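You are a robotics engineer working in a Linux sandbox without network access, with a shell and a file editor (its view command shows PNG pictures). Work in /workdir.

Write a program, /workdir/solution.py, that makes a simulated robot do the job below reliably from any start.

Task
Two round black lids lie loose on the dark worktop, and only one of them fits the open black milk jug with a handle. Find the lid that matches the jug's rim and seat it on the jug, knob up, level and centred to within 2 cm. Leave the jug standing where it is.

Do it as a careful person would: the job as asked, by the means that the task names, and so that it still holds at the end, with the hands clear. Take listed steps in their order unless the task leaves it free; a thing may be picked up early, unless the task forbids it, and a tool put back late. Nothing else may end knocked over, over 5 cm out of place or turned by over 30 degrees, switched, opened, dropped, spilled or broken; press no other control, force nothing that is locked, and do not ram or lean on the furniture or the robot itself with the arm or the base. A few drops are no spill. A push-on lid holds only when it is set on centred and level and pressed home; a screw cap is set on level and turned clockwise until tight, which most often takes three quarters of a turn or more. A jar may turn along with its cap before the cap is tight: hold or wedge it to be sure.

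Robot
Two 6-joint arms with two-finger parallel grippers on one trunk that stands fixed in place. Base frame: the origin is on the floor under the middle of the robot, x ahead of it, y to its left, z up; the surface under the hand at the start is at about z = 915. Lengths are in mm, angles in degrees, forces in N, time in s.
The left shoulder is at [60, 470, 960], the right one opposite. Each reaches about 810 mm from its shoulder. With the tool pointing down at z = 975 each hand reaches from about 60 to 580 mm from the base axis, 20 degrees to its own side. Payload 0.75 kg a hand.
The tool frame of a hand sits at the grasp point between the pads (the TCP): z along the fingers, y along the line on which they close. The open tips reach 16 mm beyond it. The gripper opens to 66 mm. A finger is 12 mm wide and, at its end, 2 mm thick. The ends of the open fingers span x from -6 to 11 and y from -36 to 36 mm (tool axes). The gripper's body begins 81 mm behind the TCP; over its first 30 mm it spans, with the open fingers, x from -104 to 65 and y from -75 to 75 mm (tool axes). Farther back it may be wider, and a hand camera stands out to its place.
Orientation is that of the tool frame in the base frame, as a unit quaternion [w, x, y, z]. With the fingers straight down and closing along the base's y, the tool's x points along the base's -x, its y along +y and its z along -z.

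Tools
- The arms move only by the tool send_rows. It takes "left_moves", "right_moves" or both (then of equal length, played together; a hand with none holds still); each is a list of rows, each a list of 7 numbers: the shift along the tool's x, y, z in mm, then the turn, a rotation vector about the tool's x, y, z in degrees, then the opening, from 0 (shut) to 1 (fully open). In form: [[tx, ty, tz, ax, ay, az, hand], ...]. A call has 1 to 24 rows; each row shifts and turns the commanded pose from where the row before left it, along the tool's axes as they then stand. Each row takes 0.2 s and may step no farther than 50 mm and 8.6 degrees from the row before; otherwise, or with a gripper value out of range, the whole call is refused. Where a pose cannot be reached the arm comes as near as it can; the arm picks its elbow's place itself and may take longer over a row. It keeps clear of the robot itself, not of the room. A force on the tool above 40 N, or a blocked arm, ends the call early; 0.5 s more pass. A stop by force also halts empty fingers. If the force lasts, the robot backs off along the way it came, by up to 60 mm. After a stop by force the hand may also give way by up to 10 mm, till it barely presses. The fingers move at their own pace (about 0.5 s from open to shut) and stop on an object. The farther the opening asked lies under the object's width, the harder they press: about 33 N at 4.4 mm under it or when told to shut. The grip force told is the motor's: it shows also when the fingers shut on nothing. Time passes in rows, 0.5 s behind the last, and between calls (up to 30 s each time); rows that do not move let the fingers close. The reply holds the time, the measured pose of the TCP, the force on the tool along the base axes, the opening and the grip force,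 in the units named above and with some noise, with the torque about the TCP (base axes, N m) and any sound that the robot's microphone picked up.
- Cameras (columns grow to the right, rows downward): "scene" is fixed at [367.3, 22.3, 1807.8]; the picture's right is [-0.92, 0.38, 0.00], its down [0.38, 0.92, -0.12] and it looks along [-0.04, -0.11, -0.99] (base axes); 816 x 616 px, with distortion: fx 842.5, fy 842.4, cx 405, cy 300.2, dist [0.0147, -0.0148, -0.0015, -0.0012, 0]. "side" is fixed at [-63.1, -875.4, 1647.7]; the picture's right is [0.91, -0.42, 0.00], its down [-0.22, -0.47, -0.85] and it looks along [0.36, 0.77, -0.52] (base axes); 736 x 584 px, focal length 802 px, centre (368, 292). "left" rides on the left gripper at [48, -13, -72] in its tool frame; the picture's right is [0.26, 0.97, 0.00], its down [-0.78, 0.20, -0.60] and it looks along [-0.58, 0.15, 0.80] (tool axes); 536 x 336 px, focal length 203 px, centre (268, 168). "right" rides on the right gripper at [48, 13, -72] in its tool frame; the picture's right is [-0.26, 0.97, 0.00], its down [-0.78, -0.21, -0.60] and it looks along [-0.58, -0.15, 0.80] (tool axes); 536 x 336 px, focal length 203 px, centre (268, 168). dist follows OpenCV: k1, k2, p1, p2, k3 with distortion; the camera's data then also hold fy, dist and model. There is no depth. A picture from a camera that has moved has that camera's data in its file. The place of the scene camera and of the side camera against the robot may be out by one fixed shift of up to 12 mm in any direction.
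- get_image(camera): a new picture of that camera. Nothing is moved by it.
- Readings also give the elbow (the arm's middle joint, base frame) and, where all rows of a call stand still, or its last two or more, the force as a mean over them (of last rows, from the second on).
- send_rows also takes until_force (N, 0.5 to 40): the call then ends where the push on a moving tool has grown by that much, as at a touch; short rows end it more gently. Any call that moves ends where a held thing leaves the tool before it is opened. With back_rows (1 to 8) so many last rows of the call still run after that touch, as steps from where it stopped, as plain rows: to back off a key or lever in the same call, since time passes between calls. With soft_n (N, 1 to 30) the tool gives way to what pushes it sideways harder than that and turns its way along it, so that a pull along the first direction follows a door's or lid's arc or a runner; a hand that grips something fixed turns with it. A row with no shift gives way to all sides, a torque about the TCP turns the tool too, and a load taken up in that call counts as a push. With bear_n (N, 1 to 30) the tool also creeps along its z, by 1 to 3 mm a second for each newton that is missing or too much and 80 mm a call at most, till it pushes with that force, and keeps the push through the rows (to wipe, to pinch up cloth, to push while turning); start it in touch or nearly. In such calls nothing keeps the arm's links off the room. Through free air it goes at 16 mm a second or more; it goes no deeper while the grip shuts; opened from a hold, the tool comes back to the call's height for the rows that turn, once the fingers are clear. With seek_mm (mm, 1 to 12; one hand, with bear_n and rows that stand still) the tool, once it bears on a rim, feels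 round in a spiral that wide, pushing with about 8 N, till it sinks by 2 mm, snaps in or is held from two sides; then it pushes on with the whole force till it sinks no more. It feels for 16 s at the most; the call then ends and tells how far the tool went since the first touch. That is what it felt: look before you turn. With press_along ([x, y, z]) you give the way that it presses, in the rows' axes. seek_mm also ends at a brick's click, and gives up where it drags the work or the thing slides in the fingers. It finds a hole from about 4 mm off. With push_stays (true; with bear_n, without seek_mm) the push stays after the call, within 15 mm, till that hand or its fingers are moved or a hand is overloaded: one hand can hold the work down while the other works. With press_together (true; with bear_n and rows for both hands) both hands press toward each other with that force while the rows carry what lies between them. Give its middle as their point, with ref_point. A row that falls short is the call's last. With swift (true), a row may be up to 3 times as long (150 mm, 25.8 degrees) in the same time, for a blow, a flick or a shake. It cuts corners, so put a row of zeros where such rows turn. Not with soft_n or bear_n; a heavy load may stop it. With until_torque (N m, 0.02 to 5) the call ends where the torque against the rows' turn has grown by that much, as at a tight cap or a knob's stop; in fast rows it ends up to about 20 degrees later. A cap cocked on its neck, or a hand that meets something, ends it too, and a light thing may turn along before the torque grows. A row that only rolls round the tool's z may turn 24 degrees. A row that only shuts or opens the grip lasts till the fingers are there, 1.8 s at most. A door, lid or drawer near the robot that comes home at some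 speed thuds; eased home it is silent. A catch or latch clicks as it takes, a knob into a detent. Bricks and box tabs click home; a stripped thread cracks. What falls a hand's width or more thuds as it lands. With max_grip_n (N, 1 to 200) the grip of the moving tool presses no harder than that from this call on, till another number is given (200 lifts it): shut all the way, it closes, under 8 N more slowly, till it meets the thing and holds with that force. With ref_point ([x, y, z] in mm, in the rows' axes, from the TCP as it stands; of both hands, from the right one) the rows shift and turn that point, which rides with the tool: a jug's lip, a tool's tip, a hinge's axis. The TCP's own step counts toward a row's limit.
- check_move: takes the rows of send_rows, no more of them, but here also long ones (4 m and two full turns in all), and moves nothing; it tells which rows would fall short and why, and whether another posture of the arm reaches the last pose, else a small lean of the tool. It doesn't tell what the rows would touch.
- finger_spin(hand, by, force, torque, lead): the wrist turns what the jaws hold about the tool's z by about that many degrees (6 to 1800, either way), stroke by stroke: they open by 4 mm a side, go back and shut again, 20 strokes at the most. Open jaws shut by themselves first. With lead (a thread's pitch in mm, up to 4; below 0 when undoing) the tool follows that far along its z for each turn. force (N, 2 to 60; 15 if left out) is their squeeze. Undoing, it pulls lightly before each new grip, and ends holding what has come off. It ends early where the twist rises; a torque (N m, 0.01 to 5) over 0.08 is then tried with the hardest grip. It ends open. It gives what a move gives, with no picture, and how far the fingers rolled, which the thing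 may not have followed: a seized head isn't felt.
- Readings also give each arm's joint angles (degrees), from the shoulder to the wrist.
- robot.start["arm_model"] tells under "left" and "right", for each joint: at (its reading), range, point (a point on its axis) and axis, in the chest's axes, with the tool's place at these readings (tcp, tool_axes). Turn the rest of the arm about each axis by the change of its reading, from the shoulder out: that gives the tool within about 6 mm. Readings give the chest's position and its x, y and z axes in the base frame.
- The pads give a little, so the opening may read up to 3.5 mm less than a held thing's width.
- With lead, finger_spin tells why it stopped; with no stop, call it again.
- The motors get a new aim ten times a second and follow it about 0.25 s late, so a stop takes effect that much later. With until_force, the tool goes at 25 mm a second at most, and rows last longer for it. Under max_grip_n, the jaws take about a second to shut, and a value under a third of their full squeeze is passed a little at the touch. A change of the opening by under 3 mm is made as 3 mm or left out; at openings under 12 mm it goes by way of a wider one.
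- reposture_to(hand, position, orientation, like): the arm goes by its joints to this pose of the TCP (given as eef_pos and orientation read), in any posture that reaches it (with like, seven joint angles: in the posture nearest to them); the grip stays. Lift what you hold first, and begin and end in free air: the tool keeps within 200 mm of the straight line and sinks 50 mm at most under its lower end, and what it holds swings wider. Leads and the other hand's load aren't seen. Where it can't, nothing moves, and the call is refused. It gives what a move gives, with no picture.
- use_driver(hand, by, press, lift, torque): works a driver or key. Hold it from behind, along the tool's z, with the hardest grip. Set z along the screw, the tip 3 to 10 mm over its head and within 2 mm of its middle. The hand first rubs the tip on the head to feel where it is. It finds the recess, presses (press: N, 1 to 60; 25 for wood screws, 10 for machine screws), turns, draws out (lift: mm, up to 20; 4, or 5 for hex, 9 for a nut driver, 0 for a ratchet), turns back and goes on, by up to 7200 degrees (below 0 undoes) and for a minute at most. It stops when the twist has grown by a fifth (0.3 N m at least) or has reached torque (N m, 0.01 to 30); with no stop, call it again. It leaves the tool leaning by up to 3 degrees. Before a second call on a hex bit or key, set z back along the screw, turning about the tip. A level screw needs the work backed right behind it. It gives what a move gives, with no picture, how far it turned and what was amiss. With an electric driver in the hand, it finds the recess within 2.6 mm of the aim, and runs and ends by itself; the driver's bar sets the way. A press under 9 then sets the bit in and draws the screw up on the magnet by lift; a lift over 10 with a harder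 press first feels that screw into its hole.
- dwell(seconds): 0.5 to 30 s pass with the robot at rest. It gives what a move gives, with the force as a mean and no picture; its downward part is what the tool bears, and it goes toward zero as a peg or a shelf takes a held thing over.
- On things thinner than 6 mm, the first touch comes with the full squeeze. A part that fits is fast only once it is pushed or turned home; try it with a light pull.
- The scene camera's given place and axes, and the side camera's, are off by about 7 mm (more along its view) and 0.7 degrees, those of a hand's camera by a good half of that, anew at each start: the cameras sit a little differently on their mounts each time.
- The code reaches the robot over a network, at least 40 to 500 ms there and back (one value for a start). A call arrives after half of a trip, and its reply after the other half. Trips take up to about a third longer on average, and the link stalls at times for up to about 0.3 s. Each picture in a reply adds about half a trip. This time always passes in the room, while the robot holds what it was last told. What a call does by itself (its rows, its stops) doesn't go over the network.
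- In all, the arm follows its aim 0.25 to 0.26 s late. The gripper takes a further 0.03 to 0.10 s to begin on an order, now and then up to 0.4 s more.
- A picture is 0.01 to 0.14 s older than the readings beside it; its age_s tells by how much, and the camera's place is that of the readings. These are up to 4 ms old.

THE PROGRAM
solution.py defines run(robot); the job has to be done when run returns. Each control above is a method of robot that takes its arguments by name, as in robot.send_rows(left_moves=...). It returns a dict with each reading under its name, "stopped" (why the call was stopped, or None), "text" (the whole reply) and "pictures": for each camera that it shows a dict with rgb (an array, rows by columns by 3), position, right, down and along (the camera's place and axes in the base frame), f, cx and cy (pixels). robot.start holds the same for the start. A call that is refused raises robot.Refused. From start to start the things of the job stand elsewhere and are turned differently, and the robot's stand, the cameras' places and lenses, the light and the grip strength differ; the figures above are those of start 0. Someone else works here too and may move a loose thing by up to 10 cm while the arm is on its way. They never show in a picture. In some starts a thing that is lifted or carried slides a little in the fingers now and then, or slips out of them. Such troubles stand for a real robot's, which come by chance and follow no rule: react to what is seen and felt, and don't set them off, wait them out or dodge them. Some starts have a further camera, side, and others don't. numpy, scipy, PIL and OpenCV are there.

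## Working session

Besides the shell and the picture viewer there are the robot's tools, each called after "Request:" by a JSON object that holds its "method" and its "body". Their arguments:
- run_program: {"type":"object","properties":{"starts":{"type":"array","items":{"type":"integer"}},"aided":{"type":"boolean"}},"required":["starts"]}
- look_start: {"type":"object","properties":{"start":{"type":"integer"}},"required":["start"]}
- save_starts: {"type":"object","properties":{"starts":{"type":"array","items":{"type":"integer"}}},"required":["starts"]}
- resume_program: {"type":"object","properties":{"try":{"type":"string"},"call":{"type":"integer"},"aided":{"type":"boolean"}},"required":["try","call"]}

Start 0 reads:
time: 0.0
left_eef_pos: [282.1, 71.8, 1148.3]
left_orientation: [-0.002, 0.0, 1.0, 0.005]
left_contact_force: [1.4, -2.1, 1.7]
left_torque: [0.03, 0.04, -0.01]
left_finger_gap: 65.9
left_gripper_force: 0.0
left_joint angles: [60.9, 30.9, 0.0, 26.5, -0.1, 123.2, 60.8]
left_elbow: [159.9, 291.0, 1187.0]
right_eef_pos: [287.2, -207.9, 1176.7]
right_orientation: [-0.003, 0.0, 1.0, -0.004]
right_contact_force: [0.0, 0.4, -0.6]
right_torque: [0.03, -0.04, -0.03]
right_finger_gap: 65.9
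right_gripper_force: 0.1
right_joint angles: [49.1, 2.7, 0.0, 63.8, 0.0, 114.1, 49.0]
right_elbow: [108.0, -413.9, 1257.0]
chest position: [-0.2, -0.0, 960.0]
chest axes: [[1.0, 0.0, 0.0], [0.0, 1.0, 0.0], [0.0, 0.0, 1.0]]
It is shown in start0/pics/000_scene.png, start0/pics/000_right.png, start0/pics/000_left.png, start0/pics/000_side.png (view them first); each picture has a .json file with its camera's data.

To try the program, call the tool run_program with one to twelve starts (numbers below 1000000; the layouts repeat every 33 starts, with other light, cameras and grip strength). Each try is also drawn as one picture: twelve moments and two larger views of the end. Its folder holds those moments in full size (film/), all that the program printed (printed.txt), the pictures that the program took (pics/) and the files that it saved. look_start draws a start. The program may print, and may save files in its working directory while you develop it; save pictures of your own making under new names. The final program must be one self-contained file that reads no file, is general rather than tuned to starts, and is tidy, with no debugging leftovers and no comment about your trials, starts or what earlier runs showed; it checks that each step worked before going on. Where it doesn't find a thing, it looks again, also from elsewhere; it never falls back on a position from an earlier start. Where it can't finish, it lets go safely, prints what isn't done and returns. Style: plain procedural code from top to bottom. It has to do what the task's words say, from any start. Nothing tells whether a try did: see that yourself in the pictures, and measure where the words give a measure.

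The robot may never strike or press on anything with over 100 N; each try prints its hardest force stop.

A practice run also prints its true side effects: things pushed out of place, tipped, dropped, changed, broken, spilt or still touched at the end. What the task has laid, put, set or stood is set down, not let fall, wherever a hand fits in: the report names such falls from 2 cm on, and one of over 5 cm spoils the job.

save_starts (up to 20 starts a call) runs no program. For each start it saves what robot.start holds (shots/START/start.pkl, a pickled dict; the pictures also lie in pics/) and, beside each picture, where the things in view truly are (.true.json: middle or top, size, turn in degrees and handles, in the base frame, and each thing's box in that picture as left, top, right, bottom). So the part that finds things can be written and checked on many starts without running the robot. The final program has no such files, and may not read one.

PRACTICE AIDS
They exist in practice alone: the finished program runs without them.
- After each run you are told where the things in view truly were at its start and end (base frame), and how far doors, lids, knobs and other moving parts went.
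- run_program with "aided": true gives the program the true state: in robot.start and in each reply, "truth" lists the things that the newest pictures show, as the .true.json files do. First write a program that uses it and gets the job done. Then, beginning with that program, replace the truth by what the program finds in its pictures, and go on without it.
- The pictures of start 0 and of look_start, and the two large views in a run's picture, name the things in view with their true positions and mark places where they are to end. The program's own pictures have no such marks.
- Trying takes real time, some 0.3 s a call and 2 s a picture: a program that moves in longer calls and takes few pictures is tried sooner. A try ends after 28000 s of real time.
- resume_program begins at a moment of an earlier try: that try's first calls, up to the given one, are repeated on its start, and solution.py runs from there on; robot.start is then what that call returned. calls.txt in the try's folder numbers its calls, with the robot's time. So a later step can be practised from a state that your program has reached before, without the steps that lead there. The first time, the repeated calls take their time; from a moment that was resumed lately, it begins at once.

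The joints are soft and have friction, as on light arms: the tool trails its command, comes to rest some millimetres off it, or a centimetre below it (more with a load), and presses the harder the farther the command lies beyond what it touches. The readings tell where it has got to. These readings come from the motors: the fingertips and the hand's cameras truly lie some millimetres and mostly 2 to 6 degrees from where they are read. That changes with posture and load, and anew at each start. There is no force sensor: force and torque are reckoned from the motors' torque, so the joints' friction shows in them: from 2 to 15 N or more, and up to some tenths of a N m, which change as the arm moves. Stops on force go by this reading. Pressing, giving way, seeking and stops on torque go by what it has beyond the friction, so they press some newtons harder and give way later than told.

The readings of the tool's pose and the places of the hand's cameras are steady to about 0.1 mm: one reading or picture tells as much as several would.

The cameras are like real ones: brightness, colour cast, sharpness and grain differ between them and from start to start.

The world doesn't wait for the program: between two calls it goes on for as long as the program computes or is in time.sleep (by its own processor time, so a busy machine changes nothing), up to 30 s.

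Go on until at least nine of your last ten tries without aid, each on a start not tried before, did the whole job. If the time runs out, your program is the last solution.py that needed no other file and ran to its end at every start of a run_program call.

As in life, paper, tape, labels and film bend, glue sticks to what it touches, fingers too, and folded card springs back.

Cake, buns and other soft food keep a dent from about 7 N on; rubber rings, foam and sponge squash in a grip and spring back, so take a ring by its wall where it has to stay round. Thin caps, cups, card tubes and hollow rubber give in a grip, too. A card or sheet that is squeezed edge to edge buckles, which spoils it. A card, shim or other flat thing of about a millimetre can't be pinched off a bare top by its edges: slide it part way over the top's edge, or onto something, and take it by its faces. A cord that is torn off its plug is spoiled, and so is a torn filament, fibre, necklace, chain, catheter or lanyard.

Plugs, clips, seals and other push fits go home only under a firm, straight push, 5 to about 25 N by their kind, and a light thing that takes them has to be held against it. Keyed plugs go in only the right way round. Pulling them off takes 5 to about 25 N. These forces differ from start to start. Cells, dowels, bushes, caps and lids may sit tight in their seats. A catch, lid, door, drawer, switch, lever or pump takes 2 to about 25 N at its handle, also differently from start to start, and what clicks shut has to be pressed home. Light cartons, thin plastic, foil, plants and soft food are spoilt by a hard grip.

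```bash
cd /workdir; ls -laR . | head -50; for f in start0/pics/*.json; do echo $f; cat $f; echo; done; nproc; python3 -c "import cv2, numpy, scipy; print(cv2.__version__, numpy.__version__, scipy.__version__)"
```

```text
.:
total 16
drwxr-xr-x  4 agent agent 4096 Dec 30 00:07 .
drwxr-xr-x 22 root  root  4096 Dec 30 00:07 ..
drwxr-xr-x  2 agent agent 4096 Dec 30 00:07 pics
drwxr-xr-x  3 agent agent 4096 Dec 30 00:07 start0

./pics:
total 8
drwxr-xr-x 2 agent agent 4096 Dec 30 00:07 .
drwxr-xr-x 4 agent agent 4096 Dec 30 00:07 ..

./start0:
total 12
drwxr-xr-x 3 agent agent 4096 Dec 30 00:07 .
drwxr-xr-x 4 agent agent 4096 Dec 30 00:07 ..
drwxr-xr-x 2 agent agent 4096 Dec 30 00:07 pics

./start0/pics:
total 1784
drwxr-xr-x 2 agent agent   4096 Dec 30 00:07 .
drwxr-xr-x 3 agent agent   4096 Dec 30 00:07 ..
-rw-r--r-- 1 agent agent    194 Jan  1  1970 000_left.json
-rw-r--r-- 1 agent agent 266023 Jan  1  1970 000_left.png
-rw-r--r-- 1 agent agent    198 Jan  1  1970 000_right.json
-rw-r--r-- 1 agent agent 263466 Jan  1  1970 000_right.png
-rw-r--r-- 1 agent agent    273 Jan  1  1970 000_scene.json
-rw-r--r-- 1 agent agent 688614 Jan  1  1970 000_scene.png
-rw-r--r-- 1 agent agent    197 Jan  1  1970 000_side.json
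-rw-r--r-- 1 agent agent 576242 Jan  1  1970 000_side.png
start0/pics/000_left.json
{"position": [235.2, 58.9, 1220.7], "right": [-0.2545, 0.967, 0.0138], "down": [0.7784, 0.1963, 0.5962], "along": [0.5739, 0.1624, -0.8027], "f": 202.7, "cx": 268.0, "cy": 168.0, "age_s": 0.052}
start0/pics/000_right.json
{"position": [239.7, -194.9, 1248.8], "right": [0.2566, 0.9665, -0.0072], "down": [0.779, -0.2024, 0.5936], "along": [0.5722, -0.1579, -0.8048], "f": 202.7, "cx": 268.0, "cy": 168.0, "age_s": 0.024}
start0/pics/000_scene.json
{"position": [367.3, 22.3, 1807.8], "right": [-0.9243, 0.3816, 0.0], "down": [0.379, 0.918, -0.1169], "along": [-0.0446, -0.1081, -0.9931], "f": 842.5, "cx": 405.0, "cy": 300.2, "fy": 842.4, "dist": [0.0147, -0.0148, -0.0015, -0.0012, 0], "model": "radial", "age_s": 0.085}
start0/pics/000_side.json
{"position": [-63.1, -875.4, 1647.7], "right": [0.9064, -0.4224, 0.0], "down": [-0.2196, -0.4711, -0.8543], "along": [0.3609, 0.7743, -0.5198], "f": 802.3, "cx": 368.0, "cy": 292.0, "age_s": 0.084}
2
4.12.0 2.3.5 1.16.1
```

View /workdir/start0/pics/000_scene.png

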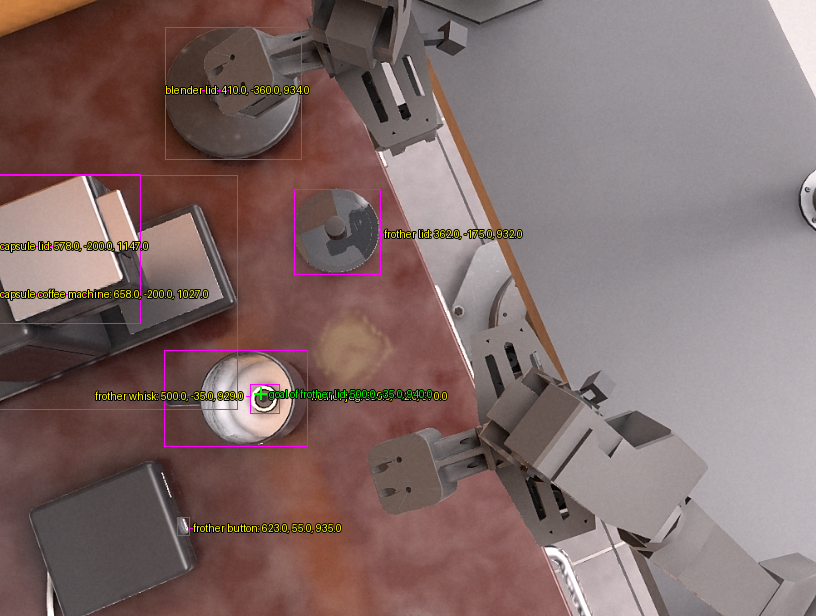

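View /workdir/start0/pics/000_side.png

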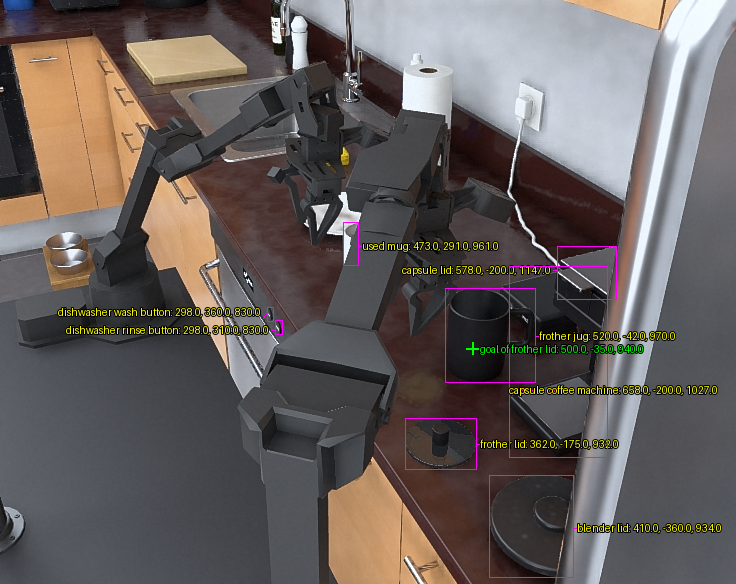

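View /workdir/start0/pics/000_left.png

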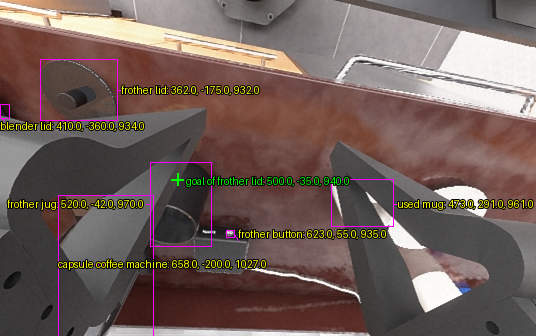

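View /workdir/start0/pics/000_right.png

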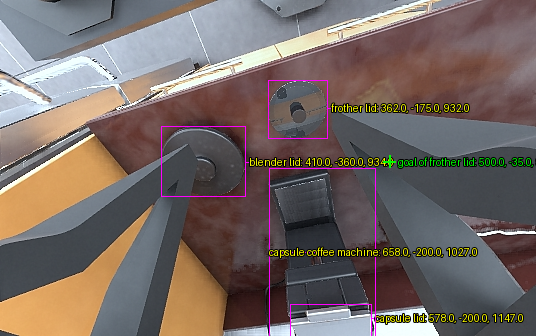

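Request:
{"method": "save_starts", "body": {"starts": [0,1,2,3,4,5,6,7,8,9,10,11,12,13,14,15,16,17,18,19]}}

```text
shots/0: start.pkl, pics/000_scene.true.json, pics/000_right.true.json, pics/000_left.true.json, pics/000_side.true.json
shots/1: start.pkl, pics/000_scene.true.json, pics/000_right.true.json, pics/000_left.true.json, pics/000_side.true.json
shots/2: start.pkl, pics/000_scene.true.json, pics/000_right.true.json, pics/000_left.true.json, pics/000_side.true.json
shots/3: start.pkl, pics/000_scene.true.json, pics/000_right.true.json, pics/000_left.true.json, pics/000_side.true.json
shots/4: start.pkl, pics/000_scene.true.json, pics/000_right.true.json, pics/000_left.true.json, pics/000_side.true.json
shots/5: start.pkl, pics/000_scene.true.json, pics/000_right.true.json, pics/000_left.true.json, pics/000_side.true.json
shots/6: start.pkl, pics/000_scene.true.json, pics/000_right.true.json, pics/000_left.true.json, pics/000_side.true.json
shots/7: start.pkl, pics/000_scene.true.json, pics/000_right.true.json, pics/000_left.true.json, pics/000_side.true.json
shots/8: start.pkl, pics/000_scene.true.json, pics/000_right.true.json, pics/000_left.true.json, pics/000_side.true.json
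shots/9: start.pkl, pics/000_scene.true.json, pics/000_right.true.json, pics/000_left.true.json, pics/000_side.true.json
shots/10: start.pkl, pics/000_scene.true.json, pics/000_right.true.json, pics/000_left.true.json, pics/000_side.true.json
shots/11: start.pkl, pics/000_scene.true.json, pics/000_right.true.json, pics/000_left.true.json, pics/000_side.true.json
shots/12: start.pkl, pics/000_scene.true.json, pics/000_right.true.json, pics/000_left.true.json, pics/000_side.true.json
shots/13: start.pkl, pics/000_scene.true.json, pics/000_right.true.json, pics/000_left.true.json, pics/000_side.true.json
shots/14: start.pkl, pics/000_scene.true.json, pics/000_right.true.json, pics/000_left.true.json, pics/000_side.true.json
shots/15: start.pkl, pics/000_scene.true.json, pics/000_right.true.json, pics/000_left.true.json, pics/000_side.true.json
shots/16: start.pkl, pics/000_scene.true.json, pics/000_right.true.json, pics/000_left.true.json, pics/000_side.true.json
shots/17: start.pkl, pics/000_scene.true.json, pics/000_right.true.json, pics/000_left.true.json, pics/000_side.true.json
shots/18: start.pkl, pics/000_scene.true.json, pics/000_right.true.json, pics/000_left.true.json, pics/000_side.true.json
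shots/19: start.pkl, pics/000_scene.true.json, pics/000_right.true.json, pics/000_left.true.json, pics/000_side.true.json
```

```bash
cd /workdir; ls shots/0 shots/0/pics; cat shots/0/pics/000_scene.true.json; echo; cat shots/1/pics/000_scene.true.json; python3 -c "
import pickle
s=pickle.load(open('shots/0/start.pkl','rb'))
for k,v in s.items():
    if k=='pictures':
        for c,p in v.items():
            print(c,{a:(b if a!='rgb' else b.shape) for a,b in p.items()})
    else: print(k,repr(v))
"
```

```text
shots/0:
pics
start.pkl

shots/0/pics:
000_left.json
000_left.png
000_left.true.json
000_right.json
000_right.png
000_right.true.json
000_scene.json
000_scene.png
000_scene.true.json
000_side.json
000_side.png
000_side.true.json
{"time_s": 0.0, "things": [{"name": "frother lid", "centre": [362.0, -175.0, 932.0], "size": [94.0, 94.0, 34.0], "yaw": 5.0, "tilt": 0, "foot_top_z": [915.0, 949.0], "box": [294, 189, 380, 274]}, {"name": "frother jug", "centre": [520.0, -42.0, 970.0], "size": [132.0, 90.0, 110.0], "yaw": -20.0, "tilt": 0, "foot_top_z": [915.0, 1025.0], "box": [164, 350, 307, 446]}, {"name": "capsule lid", "centre": [578.0, -200.0, 1147.0], "handles": [[524.0, -200.0, 1147.0]], "moves": "turns", "axis": [0.0, 1.0, 0.0], "pivot": [630.0, -200.0, 1146.0], "now": -0.0, "shut_open": [0.0, 100.0], "box": [-22, 174, 140, 323]}, {"name": "blender lid", "centre": [410.0, -360.0, 934.0], "size": [148.0, 144.0, 39.0], "yaw": 0.0, "tilt": 0, "foot_top_z": [915.0, 954.0], "handles": [[410.0, -360.0, 948.0]], "box": [165, 27, 301, 159]}, {"name": "frother whisk", "centre": [500.0, -35.0, 929.0], "moves": "turns", "axis": [0.0, 0.0, 1.0], "pivot": [500.0, -35.0, 925.0], "now": 0.0, "shut_open": [0.0, 360.0], "box": [250, 384, 279, 413]}, {"name": "used mug", "centre":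 [473.0, 291.0, 961.0], "size": [115.0, 77.0, 92.0], "yaw": 40.0, "tilt": 0, "foot_top_z": [915.0, 1007.0]}, {"name": "dishwasher rinse button", "centre": [298.0, 310.0, 830.0], "handles": [[296.0, 310.0, 830.0]], "moves": "slides", "axis": [1.0, 0.0, 0.0], "now": -0.0, "shut_open": [0.0, 2.0]}, {"name": "frother button", "centre": [623.0, 55.0, 935.0], "handles": [[621.0, 55.0, 935.0]], "moves": "slides", "axis": [1.0, 0.0, 0.0], "now": -0.0, "shut_open": [0.0, 2.0], "box": [177, 517, 189, 535]}, {"name": "capsule coffee machine", "centre": [658.0, -200.0, 1027.0], "size": [120.0, 335.0, 225.0], "yaw": -90.0, "tilt": 0, "foot_top_z": [915.0, 1140.0], "box": [-22, 175, 237, 409]}, {"name": "dishwasher wash button", "centre": [298.0, 360.0, 830.0], "handles": [[296.0, 360.0, 830.0]], "moves": "slides", "axis": [1.0, 0.0, 0.0], "now": -0.0, "shut_open": [0.0, 2.0]}]}
{"time_s": 0.0, "things": [{"name": "frother lid", "centre": [536.0, -66.0, 932.0], "size": [94.0, 94.0, 34.0], "yaw": -95.0, "tilt": 0, "foot_top_z": [915.0, 949.0], "box": [460, 471, 558, 572]}, {"name": "frother jug", "centre": [446.0, 122.0, 970.0], "size": [132.0, 90.0, 110.0], "yaw": -60.0, "tilt": 0, "foot_top_z": [915.0, 1025.0], "box": [440, 218, 538, 366]}, {"name": "frother whisk", "centre": [436.0, 140.0, 929.0], "moves": "turns", "axis": [0.0, 0.0, 1.0], "pivot": [436.0, 140.0, 925.0], "now": 0.0, "shut_open": [0.0, 360.0], "box": [469, 287, 496, 301]}, {"name": "used mug", "centre": [473.0, 291.0, 961.0], "size": [115.0, 77.0, 92.0], "yaw": 40.0, "tilt": 0, "foot_top_z": [915.0, 1007.0], "box": [508, 128, 614, 233]}, {"name": "capsule lid", "centre": [578.0, -200.0, 1147.0], "handles": [[524.0, -200.0, 1147.0]], "moves": "turns", "axis": [0.0, 1.0, 0.0], "pivot": [630.0, -200.0, 1146.0], "now": -0.0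, "shut_open": [0.0, 100.0], "box": [464, 596, 567, 619]}, {"name": "blender lid", "centre": [410.0, -360.0, 934.0], "size": [148.0, 144.0, 39.0], "yaw": 0.0, "tilt": 0, "foot_top_z": [915.0, 954.0], "handles": [[410.0, -360.0, 948.0]]}, {"name": "short coffee button", "centre": [680.0, -174.0, 1142.0], "handles": [[680.0, -174.0, 1144.0]], "moves": "slides", "axis": [0.0, 0.0, -1.0], "now": -0.0, "shut_open": [0.0, 2.0]}, {"name": "frother button", "centre": [623.0, 55.0, 935.0], "handles": [[621.0, 55.0, 935.0]], "moves": "slides", "axis": [1.0, 0.0, 0.0], "now": -0.0, "shut_open": [0.0, 2.0], "box": [628, 425, 638, 444]}, {"name": "capsule coffee machine", "centre": [658.0, -200.0, 1027.0], "size": [120.0, 335.0, 225.0], "yaw": -90.0, "tilt": 0, "foot_top_z": [915.0, 1140.0], "box": [422, 579, 570, 619]}, {"name": "long coffee button", "centre": [680.0, -226.0, 1142.0], "handles": [[680.0, -226.0, 1144.0]], "moves": "slides", "axis": [0.0, 0.0, -1.0], "now": -0.0, "shut_open": [0.0, 2.0]}]}stopped None
text 'time: 0.0\nleft_eef_pos: [282.1, 71.8, 1148.3]\nleft_orientation: [-0.002, 0.0, 1.0, 0.005]\nleft_contact_force: [1.4, -2.1, 1.7]\nleft_torque: [0.03, 0.04, -0.01]\nleft_finger_gap: 65.9\nleft_gripper_force: 0.0\nleft_joint angles: [60.9, 30.9, 0.0, 26.5, -0.1, 123.2, 60.8]\nleft_elbow: [159.9, 291.0, 1187.0]\nright_eef_pos: [287.2, -207.9, 1176.7]\nright_orientation: [-0.003, 0.0, 1.0, -0.004]\nright_contact_force: [0.0, 0.4, -0.6]\nright_torque: [0.03, -0.04, -0.03]\nright_finger_gap: 65.9\nright_gripper_force: 0.1\nright_joint angles: [49.1, 2.7, 0.0, 63.8, 0.0, 114.1, 49.0]\nright_elbow: [108.0, -413.9, 1257.0]\nchest position: [-0.2, -0.0, 960.0]\nchest axes: [[1.0, 0.0, 0.0], [0.0, 1.0, 0.0], [0.0, 0.0, 1.0]]'
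time 0.0
left_eef_pos [282.1, 71.8, 1148.3]
left_orientation [-0.002, 0.0, 1.0, 0.005]
left_contact_force [1.4, -2.1, 1.7]
left_torque [0.03, 0.04, -0.01]
left_finger_gap 65.9
left_gripper_force 0.0
left_joint angles [60.9, 30.9, 0.0, 26.5, -0.1, 123.2, 60.8]
left_elbow [159.9, 291.0, 1187.0]
right_eef_pos [287.2, -207.9, 1176.7]
right_orientation [-0.003, 0.0, 1.0, -0.004]
right_contact_force [0.0, 0.4, -0.6]
right_torque [0.03, -0.04, -0.03]
right_finger_gap 65.9
right_gripper_force 0.1
right_joint angles [49.1, 2.7, 0.0, 63.8, 0.0, 114.1, 49.0]
right_elbow [108.0, -413.9, 1257.0]
chest position [-0.2, -0.0, 960.0]
chest axes [[1.0, 0.0, 0.0], [0.0, 1.0, 0.0], [0.0, 0.0, 1.0]]
scene {'position': array([ 367.3,   22.3, 1807.8]), 'right': array([-0.9243,  0.3816,  0.    ]), 'down': array([ 0.379 ,  0.918 , -0.1169]), 'along': array([-0.0446, -0.1081, -0.9931]), 'f': 842.5, 'cx': 405.0, 'cy': 300.2, 'fy': 842.4, 'dist': array([ 0.0147, -0.0148, -0.0015, -0.0012,  0.    ]), 'model': 'radial', 'age_s': 0.085, 'rgb': (616, 816, 3)}
right {'position': array([ 239.7, -194.9, 1248.8]), 'right': array([ 0.2566,  0.9665, -0.0072]), 'down': array([ 0.779 , -0.2024,  0.5936]), 'along': array([ 0.5722, -0.1579, -0.8048]), 'f': 202.7, 'cx': 268.0, 'cy': 168.0, 'age_s': 0.024, 'rgb': (336, 536, 3)}
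left {'position': array([ 235.2,   58.9, 1220.7]), 'right': array([-0.2545,  0.967 ,  0.0138]), 'down': array([0.7784, 0.1963, 0.5962]), 'along': array([ 0.5739,  0.1624, -0.8027]), 'f': 202.7, 'cx': 268.0, 'cy': 168.0, 'age_s': 0.052, 'rgb': (336, 536, 3)}
side {'position': array([ -63.1, -875.4, 1647.7]), 'right': array([ 0.9064, -0.4224,  0.    ]), 'down': array([-0.2196, -0.4711, -0.8543]), 'along': array([ 0.3609,  0.7743, -0.5198]), 'f': 802.3, 'cx': 368.0, 'cy': 292.0, 'age_s': 0.084, 'rgb': (584, 736, 3)}
arm_model {'left': {'at': [60.91, 30.94, 0.0, 26.54, -0.08, 123.22, 60.82], 'range': [[-175.0, 175.0], [-104.0, 70.0], [0.0, 0.0], [2.0, 178.0], [-175.0, 175.0], [-105.0, 126.0], [-175.0, 175.0]], 'point': [[60.0, 470.0, -48.1], [60.0, 470.0, 0.0], [60.0, 470.0, 0.0], [159.8, 290.6, 226.7], [241.8, 143.2, 334.2], [282.8, 69.5, 388.0], [282.3, 70.7, 283.2]], 'axis': [[0.0, 0.0, -1.0], [0.8738, 0.4862, 0.0], [0.0, 0.0, 0.0], [0.8738, 0.4862, 0.0], [-0.41, 0.7368, -0.5376], [0.8735, 0.4868, 0.0011], [0.005, -0.0113, 0.9999]], 'slides': [False, False, False, False, False, False, False], 'tcp': [281.9, 71.8, 188.2], 'tool_axes': [[-1.0, 0.0, 0.0042], [0.0, 0.9999, 0.0113], [-0.0042, 0.0113, -0.9999]]}, 'right': {'at': [49.1, 2.72, 0.0, 63.78, -0.02, 114.09, 49.0], 'range': [[-175.0, 175.0], [-104.0, 70.0], [0.0, 0.0], [2.0, 178.0], [-175.0, 175.0], [-105.0, 126.0], [-175.0, 175.0]], 'point': [[60.0, -470.0, -48.0], [60.0, -470.0, 0.0], [60.0, -470.0, 0.0], [108.3, -414.3, 296.8], [228.3, -275.7, 376.6], [288.4, -206.4, 416.5], [287.7, -207.2, 311.7]], 'axis': [[0.0, 0.0, 1.0], [-0.7558, 0.6548, 0.0], [0.0, 0.0, 0.0], [-0.7558, 0.6548, 0.0], [0.6004, 0.6932, 0.3988], [-0.7558, 0.6549, -0.0003], [-0.0065, -0.008, -0.9999]], 'slides': [False, False, False, False, False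, False, False], 'tcp': [287.2, -208.0, 216.7], 'tool_axes': [[-1.0, -0.0007, 0.0057], [-0.0008, 1.0, -0.008], [-0.0057, -0.008, -1.0]]}}
```

Request:
{"method": "save_starts", "body": {"starts": [20,21,22,23,24,25,26,27,28,29,30,31,32,33,34,35,36,37,38,39]}}

```text
shots/20: start.pkl, pics/000_scene.true.json, pics/000_right.true.json, pics/000_left.true.json, pics/000_side.true.json
shots/21: start.pkl, pics/000_scene.true.json, pics/000_right.true.json, pics/000_left.true.json, pics/000_side.true.json
shots/22: start.pkl, pics/000_scene.true.json, pics/000_right.true.json, pics/000_left.true.json, pics/000_side.true.json
shots/23: start.pkl, pics/000_scene.true.json, pics/000_right.true.json, pics/000_left.true.json, pics/000_side.true.json
shots/24: start.pkl, pics/000_scene.true.json, pics/000_right.true.json, pics/000_left.true.json, pics/000_side.true.json
shots/25: start.pkl, pics/000_scene.true.json, pics/000_right.true.json, pics/000_left.true.json, pics/000_side.true.json
shots/26: start.pkl, pics/000_scene.true.json, pics/000_right.true.json, pics/000_left.true.json, pics/000_side.true.json
shots/27: start.pkl, pics/000_scene.true.json, pics/000_right.true.json, pics/000_left.true.json, pics/000_side.true.json
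shots/28: start.pkl, pics/000_scene.true.json, pics/000_right.true.json, pics/000_left.true.json, pics/000_side.true.json
shots/29: start.pkl, pics/000_scene.true.json, pics/000_right.true.json, pics/000_left.true.json, pics/000_side.true.json
shots/30: start.pkl, pics/000_scene.true.json, pics/000_right.true.json, pics/000_left.true.json, pics/000_side.true.json
shots/31: start.pkl, pics/000_scene.true.json, pics/000_right.true.json, pics/000_left.true.json, pics/000_side.true.json
shots/32: start.pkl, pics/000_scene.true.json, pics/000_right.true.json, pics/000_left.true.json, pics/000_side.true.json
shots/33: start.pkl, pics/000_scene.true.json, pics/000_right.true.json, pics/000_left.true.json, pics/000_side.true.json
shots/34: start.pkl, pics/000_scene.true.json, pics/000_right.true.json, pics/000_left.true.json, pics/000_side.true.json
shots/35: start.pkl, pics/000_scene.true.json, pics/000_right.true.json, pics/000_left.true.json, pics/000_side.true.json
shots/36: start.pkl, pics/000_scene.true.json, pics/000_right.true.json, pics/000_left.true.json, pics/000_side.true.json
shots/37: start.pkl, pics/000_scene.true.json, pics/000_right.true.json, pics/000_left.true.json, pics/000_side.true.json
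shots/38: start.pkl, pics/000_scene.true.json, pics/000_right.true.json, pics/000_left.true.json, pics/000_side.true.json
shots/39: start.pkl, pics/000_scene.true.json, pics/000_right.true.json, pics/000_left.true.json, pics/000_side.true.json
```

```bash
cd /workdir; cat > tab.py <<'E'
import pickle,json,glob,os,numpy as np
for i in sorted(int(x) for x in os.listdir('shots')):
    s=pickle.load(open(f'shots/{i}/start.pkl','rb'))
    T={}
    for f in glob.glob(f'shots/{i}/pics/*.true.json'):
        for t in json.load(open(f))['things']: T[t['name']]=t
    g=lambda n:(T[n]['centre'],T[n].get('yaw')) if n in T else None
    sc=s['pictures']['scene']
    print(i,'lid',g('frother lid'),'jug',g('frother jug'),'wh',g('frother whisk'),'bl',g('blender lid'),'cm',g('capsule coffee machine'),'side' in s['pictures'], sc['position'],sc['rgb'].shape,sc['f'],s['left_eef_pos'],s['right_eef_pos'], T['frother lid']['size'] if 'frother lid' in T else None)
E
python3 tab.py
```

```text
0 lid ([362.0, -175.0, 932.0], 5.0) jug ([520.0, -42.0, 970.0], -20.0) wh ([500.0, -35.0, 929.0], None) bl ([410.0, -360.0, 934.0], 0.0) cm ([658.0, -200.0, 1027.0], -90.0) True [ 367.3   22.3 1807.8] (616, 816, 3) 842.5 [282.1, 71.8, 1148.3] [287.2, -207.9, 1176.7] [94.0, 94.0, 34.0]
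1 lid ([536.0, -66.0, 932.0], -95.0) jug ([446.0, 122.0, 970.0], -60.0) wh ([436.0, 140.0, 929.0], None) bl ([410.0, -360.0, 934.0], 0.0) cm ([658.0, -200.0, 1027.0], -90.0) True [ 476.  -214.6 1751.5] (616, 816, 3) 841.1 [267.2, 114.4, 1148.6] [282.0, -69.1, 1147.5] [94.0, 94.0, 34.0]
2 lid ([437.0, -220.0, 932.0], 78.0) jug ([572.0, -41.0, 970.0], 141.0) wh ([588.0, -54.0, 929.0], None) bl ([510.0, -360.0, 934.0], 0.0) cm None True [ 695.5   48.7 2267.9] (616, 816, 3) 842.5 [300.4, 470.2, 1158.2] [271.7, -227.7, 1149.6] [94.0, 94.0, 34.0]
3 lid ([483.0, -35.0, 932.0], 10.0) jug ([503.0, 147.0, 970.0], 87.0) wh ([502.0, 126.0, 929.0], None) bl ([560.0, -310.0, 934.0], 0.0) cm None True [ 503.8  118.4 1767. ] (616, 816, 3) 793.3 [266.9, 115.4, 1148.6] [276.3, -89.2, 1147.6] [94.0, 94.0, 34.0]
4 lid ([549.0, -215.0, 932.0], 39.0) jug ([548.0, 27.0, 970.0], 30.0) wh ([530.0, 16.0, 929.0], None) bl ([560.0, -410.0, 934.0], 0.0) cm None True [ 755.4  155.3 2262.8] (616, 816, 3) 842.5 [300.2, 470.1, 1158.0] [310.7, -170.5, 1149.2] [94.0, 94.0, 34.0]
5 lid ([518.0, -177.0, 932.0], 15.0) jug ([524.0, 71.0, 970.0], -135.0) wh ([539.0, 86.0, 929.0], None) bl ([560.0, -360.0, 934.0], 0.0) cm None True [ 574.7  104.7 1781.5] (616, 816, 3) 741.2 [279.4, 78.9, 1148.3] [296.0, -195.3, 1173.1] [94.0, 94.0, 34.0]
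6 lid ([550.0, -125.0, 932.0], -23.0) jug ([595.0, 126.0, 970.0], -21.0) wh ([576.0, 134.0, 929.0], None) bl None cm None True [ 567.9 -260.5 2017.1] (616, 816, 3) 842.5 [275.5, 91.7, 1148.5] [254.6, -649.8, 1147.0] [94.0, 94.0, 34.0]
7 lid ([436.0, -136.0, 932.0], -68.0) jug ([475.0, 81.0, 970.0], -92.0) wh ([476.0, 102.0, 929.0], None) bl ([510.0, -360.0, 934.0], 0.0) cm None True [ 358.4   69.3 1792.2] (616, 816, 3) 842.5 [274.8, 95.5, 1148.3] [260.0, -127.5, 1148.5] [94.0, 94.0, 34.0]
8 lid ([486.0, -164.0, 932.0], 106.0) jug ([509.0, -1.0, 970.0], -22.0) wh ([490.0, 7.0, 929.0], None) bl ([510.0, -410.0, 934.0], 0.0) cm None True [ 553.6   57.8 1910.7] (616, 816, 3) 842.5 [300.2, 470.3, 1157.8] [310.1, -171.8, 1148.0] [94.0, 94.0, 34.0]
9 lid ([326.0, -147.0, 932.0], -178.0) jug ([505.0, 60.0, 970.0], -155.0) wh ([524.0, 69.0, 929.0], None) bl ([410.0, -360.0, 934.0], 0.0) cm ([658.0, -200.0, 1027.0], -90.0) True [ 266.4   -6.9 1852.3] (616, 816, 3) 778.8 [275.3, 93.3, 1147.9] [259.0, -130.8, 1148.5] [94.0, 94.0, 34.0]
10 lid ([491.0, -134.0, 932.0], 133.0) jug ([508.0, 132.0, 970.0], 94.0) wh ([509.0, 111.0, 929.0], None) bl None cm None True [ 579.5 -249.9 2020.6] (616, 816, 3) 673.4 [279.1, 80.9, 1147.5] [186.4, -703.6, 1151.8] [94.0, 94.0, 34.0]
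11 lid ([456.0, -177.0, 932.0], -88.0) jug ([473.0, 5.0, 970.0], -113.0) wh ([481.0, 24.0, 929.0], None) bl ([510.0, -410.0, 934.0], 0.0) cm None True [ 555.1  -62.7 1759.9] (616, 816, 3) 842.5 [280.8, 75.1, 1148.1] [289.1, -204.7, 1149.8] [94.0, 94.0, 34.0]
12 lid ([422.0, -124.0, 932.0], -6.0) jug ([565.0, 209.0, 970.0], 7.0) wh ([544.0, 206.0, 929.0], None) bl ([510.0, -310.0, 934.0], 0.0) cm None True [ 592.3   93.3 1847.3] (616, 816, 3) 826.0 [295.6, 195.7, 1169.7] [279.1, -79.9, 1147.7] [94.0, 94.0, 34.0]
13 lid ([430.0, -129.0, 932.0], 127.0) jug ([415.0, 66.0, 970.0], 148.0) wh ([433.0, 55.0, 929.0], None) bl ([460.0, -360.0, 934.0], 0.0) cm None True [ 510.9   93.1 1753.7] (616, 816, 3) 786.9 [276.0, 90.1, 1148.3] [258.8, -129.6, 1148.5] [94.0, 94.0, 34.0]
14 lid ([514.0, -104.0, 932.0], 11.0) jug ([602.0, 57.0, 970.0], 25.0) wh ([583.0, 48.0, 929.0], None) bl ([510.0, -360.0, 934.0], 0.0) cm None True [ 5.5270e+02 -3.0000e-01  1.8105e+03] (616, 816, 3) 832.0 [274.6, 95.5, 1148.4] [304.7, -180.7, 1148.6] [94.0, 94.0, 34.0]
15 lid ([425.0, -24.0, 932.0], 100.0) jug ([602.0, 74.0, 970.0], -95.0) wh ([604.0, 95.0, 929.0], None) bl ([510.0, -360.0, 934.0], 0.0) cm None True [ 572.7  229.6 1774.4] (616, 816, 3) 749.9 [270.8, 104.8, 1148.2] [273.5, -97.8, 1148.6] [94.0, 94.0, 34.0]
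16 lid ([394.0, -132.0, 932.0], -97.0) jug ([416.0, 135.0, 970.0], -149.0) wh ([434.0, 146.0, 929.0], None) bl ([410.0, -360.0, 934.0], 0.0) cm ([658.0, -200.0, 1027.0], -90.0) True [ 457.5  -29.2 1805.1] (616, 816, 3) 842.5 [258.4, 132.5, 1149.5] [260.2, -128.7, 1149.2] [94.0, 94.0, 34.0]
17 lid ([374.0, -177.0, 932.0], -11.0) jug ([500.0, 85.0, 970.0], 67.0) wh ([492.0, 66.0, 929.0], None) bl ([460.0, -360.0, 934.0], 0.0) cm ([708.0, -200.0, 1027.0], -90.0) True [ 427.5 -315.1 1791.2] (616, 816, 3) 842.5 [285.1, 63.2, 1147.9] [302.8, -183.9, 1148.7] [94.0, 94.0, 34.0]
18 lid ([485.0, -200.0, 932.0], -116.0) jug ([507.0, 104.0, 970.0], -144.0) wh ([524.0, 116.0, 929.0], None) bl ([560.0, -360.0, 934.0], 0.0) cm None True [ 637.9   51.9 1795. ] (616, 816, 3) 842.5 [268.2, 110.9, 1148.1] [262.6, -123.9, 1148.8] [94.0, 94.0, 34.0]
19 lid ([459.0, -205.0, 932.0], 106.0) jug ([617.0, 13.0, 970.0], 130.0) wh None bl ([510.0, -360.0, 934.0], 0.0) cm None True [ 386.2  226.6 1935.3] (616, 816, 3) 842.5 [300.1, 470.4, 1157.7] [280.1, -217.0, 1148.7] [94.0, 94.0, 34.0]
20 lid ([457.0, -104.0, 932.0], 18.0) jug ([631.0, 9.0, 970.0], 19.0) wh ([611.0, 2.0, 929.0], None) bl ([510.0, -360.0, 934.0], 0.0) cm None True [ 552.5  174.7 1789.8] (616, 816, 3) 831.8 [276.0, 91.4, 1147.8] [263.9, -120.1, 1148.6] [94.0, 94.0, 34.0]
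21 lid ([496.0, -45.0, 932.0], 95.0) jug ([432.0, 112.0, 970.0], 137.0) wh ([447.0, 98.0, 929.0], None) bl ([410.0, -360.0, 934.0], 0.0) cm ([658.0, -200.0, 1027.0], -90.0) True [ 237.8  206.9 1751.9] (616, 816, 3) 842.5 [258.4, 132.6, 1147.7] [280.8, -72.9, 1147.5] [94.0, 94.0, 34.0]
22 lid ([320.0, -84.0, 932.0], -2.0) jug ([541.0, 72.0, 970.0], 62.0) wh None bl ([410.0, -360.0, 934.0], 0.0) cm ([658.0, -200.0, 1027.0], -90.0) True [  40.8    7.5 1797.6] (616, 816, 3) 672.1 [279.4, 79.8, 1147.6] [270.4, -104.4, 1148.4] [94.0, 94.0, 34.0]
23 lid ([463.0, -99.0, 932.0], 58.0) jug ([635.0, -21.0, 970.0], 92.0) wh ([636.0, -42.0, 929.0], None) bl ([510.0, -360.0, 934.0], 0.0) cm None True [ 496.2  -78.3 1812.4] (616, 816, 3) 842.5 [281.0, 75.0, 1148.3] [289.7, -204.4, 1149.3] [94.0, 94.0, 34.0]
24 lid ([524.0, -43.0, 932.0], 13.0) jug ([677.0, 100.0, 970.0], 42.0) wh ([662.0, 86.0, 929.0], None) bl None cm None True [ 623.1  365.1 2128.6] (616, 816, 3) 842.5 [270.2, 106.0, 1148.2] [275.5, -91.8, 1148.2] [94.0, 94.0, 34.0]
25 lid ([478.0, -191.0, 932.0], -154.0) jug ([453.0, 71.0, 970.0], 22.0) wh ([434.0, 63.0, 929.0], None) bl ([510.0, -360.0, 934.0], 0.0) cm None True [ 414.5 -177.1 1802.4] (616, 816, 3) 779.9 [281.5, 72.7, 1147.6] [289.2, -204.8, 1148.7] [94.0, 94.0, 34.0]
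26 lid ([462.0, -132.0, 932.0], 72.0) jug ([510.0, 61.0, 970.0], 118.0) wh ([520.0, 43.0, 929.0], None) bl ([510.0, -360.0, 934.0], 0.0) cm None True [ 546.9  -66.9 1788.2] (616, 816, 3) 842.5 [272.8, 100.1, 1148.2] [299.5, -189.3, 1149.6] [94.0, 94.0, 34.0]
27 lid ([477.0, -212.0, 932.0], 117.0) jug ([448.0, 60.0, 970.0], -66.0) wh ([439.0, 79.0, 929.0], None) bl ([510.0, -360.0, 934.0], 0.0) cm None True [ 568.9  -33.9 1798.2] (616, 816, 3) 842.5 [277.6, 85.0, 1148.5] [288.3, -205.4, 1149.3] [94.0, 94.0, 34.0]
28 lid ([511.0, -128.0, 932.0], -78.0) jug ([475.0, 121.0, 970.0], -37.0) wh ([458.0, 134.0, 929.0], None) bl None cm None True [ 309.2 -179.3 2023.9] (616, 816, 3) 842.5 [274.2, 94.8, 1148.3] [193.2, -698.5, 1145.5] [94.0, 94.0, 34.0]
29 lid ([510.0, -82.0, 932.0], -22.0) jug ([639.0, 140.0, 970.0], 94.0) wh ([640.0, 119.0, 929.0], None) bl ([510.0, -360.0, 934.0], 0.0) cm None True [ 538.2   67.7 1829. ] (616, 816, 3) 677.0 [306.8, 177.5, 1148.1] [259.4, -129.6, 1148.5] [94.0, 94.0, 34.0]
30 lid ([529.0, -96.0, 932.0], 69.0) jug ([533.0, 86.0, 970.0], -78.0) wh ([529.0, 106.0, 929.0], None) bl None cm None True [ 544.8 -143.7 1759. ] (616, 816, 3) 842.5 [272.1, 103.2, 1148.2] [276.8, -87.6, 1148.3] [94.0, 94.0, 34.0]
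31 lid ([392.0, -37.0, 932.0], -3.0) jug ([513.0, 50.0, 970.0], -80.0) wh ([509.0, 71.0, 929.0], None) bl ([460.0, -360.0, 934.0], 0.0) cm None True [ 447.9  155.4 1778.4] (616, 816, 3) 836.0 [265.6, 117.9, 1148.9] [267.9, -112.1, 1148.0] [94.0, 94.0, 34.0]
32 lid ([429.0, -43.0, 932.0], 111.0) jug ([467.0, 105.0, 970.0], -35.0) wh ([450.0, 117.0, 929.0], None) bl ([510.0, -360.0, 934.0], 0.0) cm None True [ 369.4  112.9 1786. ] (616, 816, 3) 842.5 [257.4, 133.9, 1148.7] [269.1, -108.0, 1148.1] [94.0, 94.0, 34.0]
33 lid ([362.0, -175.0, 932.0], 5.0) jug ([520.0, -42.0, 970.0], -20.0) wh ([500.0, -35.0, 929.0], None) bl ([410.0, -360.0, 934.0], 0.0) cm ([658.0, -200.0, 1027.0], -90.0) True [ 438.2  288.3 1908.3] (616, 816, 3) 842.5 [300.0, 470.6, 1178.1] [273.2, -225.9, 1181.2] [94.0, 94.0, 34.0]
34 lid ([536.0, -66.0, 932.0], -95.0) jug ([446.0, 122.0, 970.0], -60.0) wh ([436.0, 140.0, 929.0], None) bl ([410.0, -360.0, 934.0], 0.0) cm ([658.0, -200.0, 1027.0], -90.0) True [ 189.2 -246.5 1850.4] (616, 816, 3) 842.5 [300.0, 188.6, 1149.0] [293.0, -410.8, 1158.3] [94.0, 94.0, 34.0]
35 lid ([437.0, -220.0, 932.0], 78.0) jug ([572.0, -41.0, 970.0], 141.0) wh ([588.0, -54.0, 929.0], None) bl ([510.0, -360.0, 934.0], 0.0) cm None True [ 409.9  193.7 1945.2] (616, 816, 3) 842.5 [300.6, 470.2, 1158.1] [293.2, -199.7, 1149.7] [94.0, 94.0, 34.0]
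36 lid ([483.0, -35.0, 932.0], 10.0) jug ([503.0, 147.0, 970.0], 87.0) wh ([502.0, 126.0, 929.0], None) bl ([560.0, -310.0, 934.0], 0.0) cm None True [ 560.8   60.  1757. ] (616, 816, 3) 842.5 [261.1, 128.2, 1148.5] [280.6, -75.8, 1148.0] [94.0, 94.0, 34.0]
37 lid ([549.0, -215.0, 932.0], 39.0) jug ([548.0, 27.0, 970.0], 30.0) wh ([530.0, 16.0, 929.0], None) bl ([560.0, -410.0, 934.0], 0.0) cm None True [ 607.7  135.3 1758.4] (616, 816, 3) 748.5 [279.4, 80.1, 1148.1] [278.2, -219.6, 1181.2] [94.0, 94.0, 34.0]
38 lid ([518.0, -177.0, 932.0], 15.0) jug ([524.0, 71.0, 970.0], -135.0) wh ([539.0, 86.0, 929.0], None) bl ([560.0, -360.0, 934.0], 0.0) cm None True [ 547.3   99.5 1789.9] (616, 816, 3) 793.3 [276.8, 87.5, 1148.4] [262.7, -123.8, 1149.1] [94.0, 94.0, 34.0]
39 lid ([550.0, -125.0, 932.0], -23.0) jug ([595.0, 126.0, 970.0], -21.0) wh ([576.0, 134.0, 929.0], None) bl None cm None True [ 641.1 -104.2 1996.3] (616, 816, 3) 674.3 [264.3, 119.6, 1148.4] [255.7, -649.8, 1147.4] [94.0, 94.0, 34.0]
```

```bash
cd /workdir; cat > sheet.py <<'E'
import pickle,sys,numpy as np,cv2
def sheet(ids,cam,out,cols=3,sc=0.75):
    ims=[]
    for i in ids:
        s=pickle.load(open(f'shots/{i}/start.pkl','rb'))
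        im=cv2.resize(s['pictures'][cam]['rgb'][:,:,::-1],None,fx=sc,fy=sc,interpolation=cv2.INTER_AREA).copy()
        cv2.putText(im,str(i),(5,25),0,0.9,(0,255,0),2)
        ims.append(im)
    while len(ims)%cols: ims.append(ims[0]*0)
    cv2.imwrite(out,np.vstack([np.hstack(ims[k:k+cols]) for k in range(0,len(ims),cols)]))
if __name__=='__main__':
    for k in range(4): sheet(range(1+9*k,10+9*k),'scene',f'/tmp/sc{k}.png')
    for k in range(2): sheet(range(1+9*k,10+9*k),'side',f'/tmp/sd{k}.png')
E
python3 sheet.py
```

```text
(no output)
```

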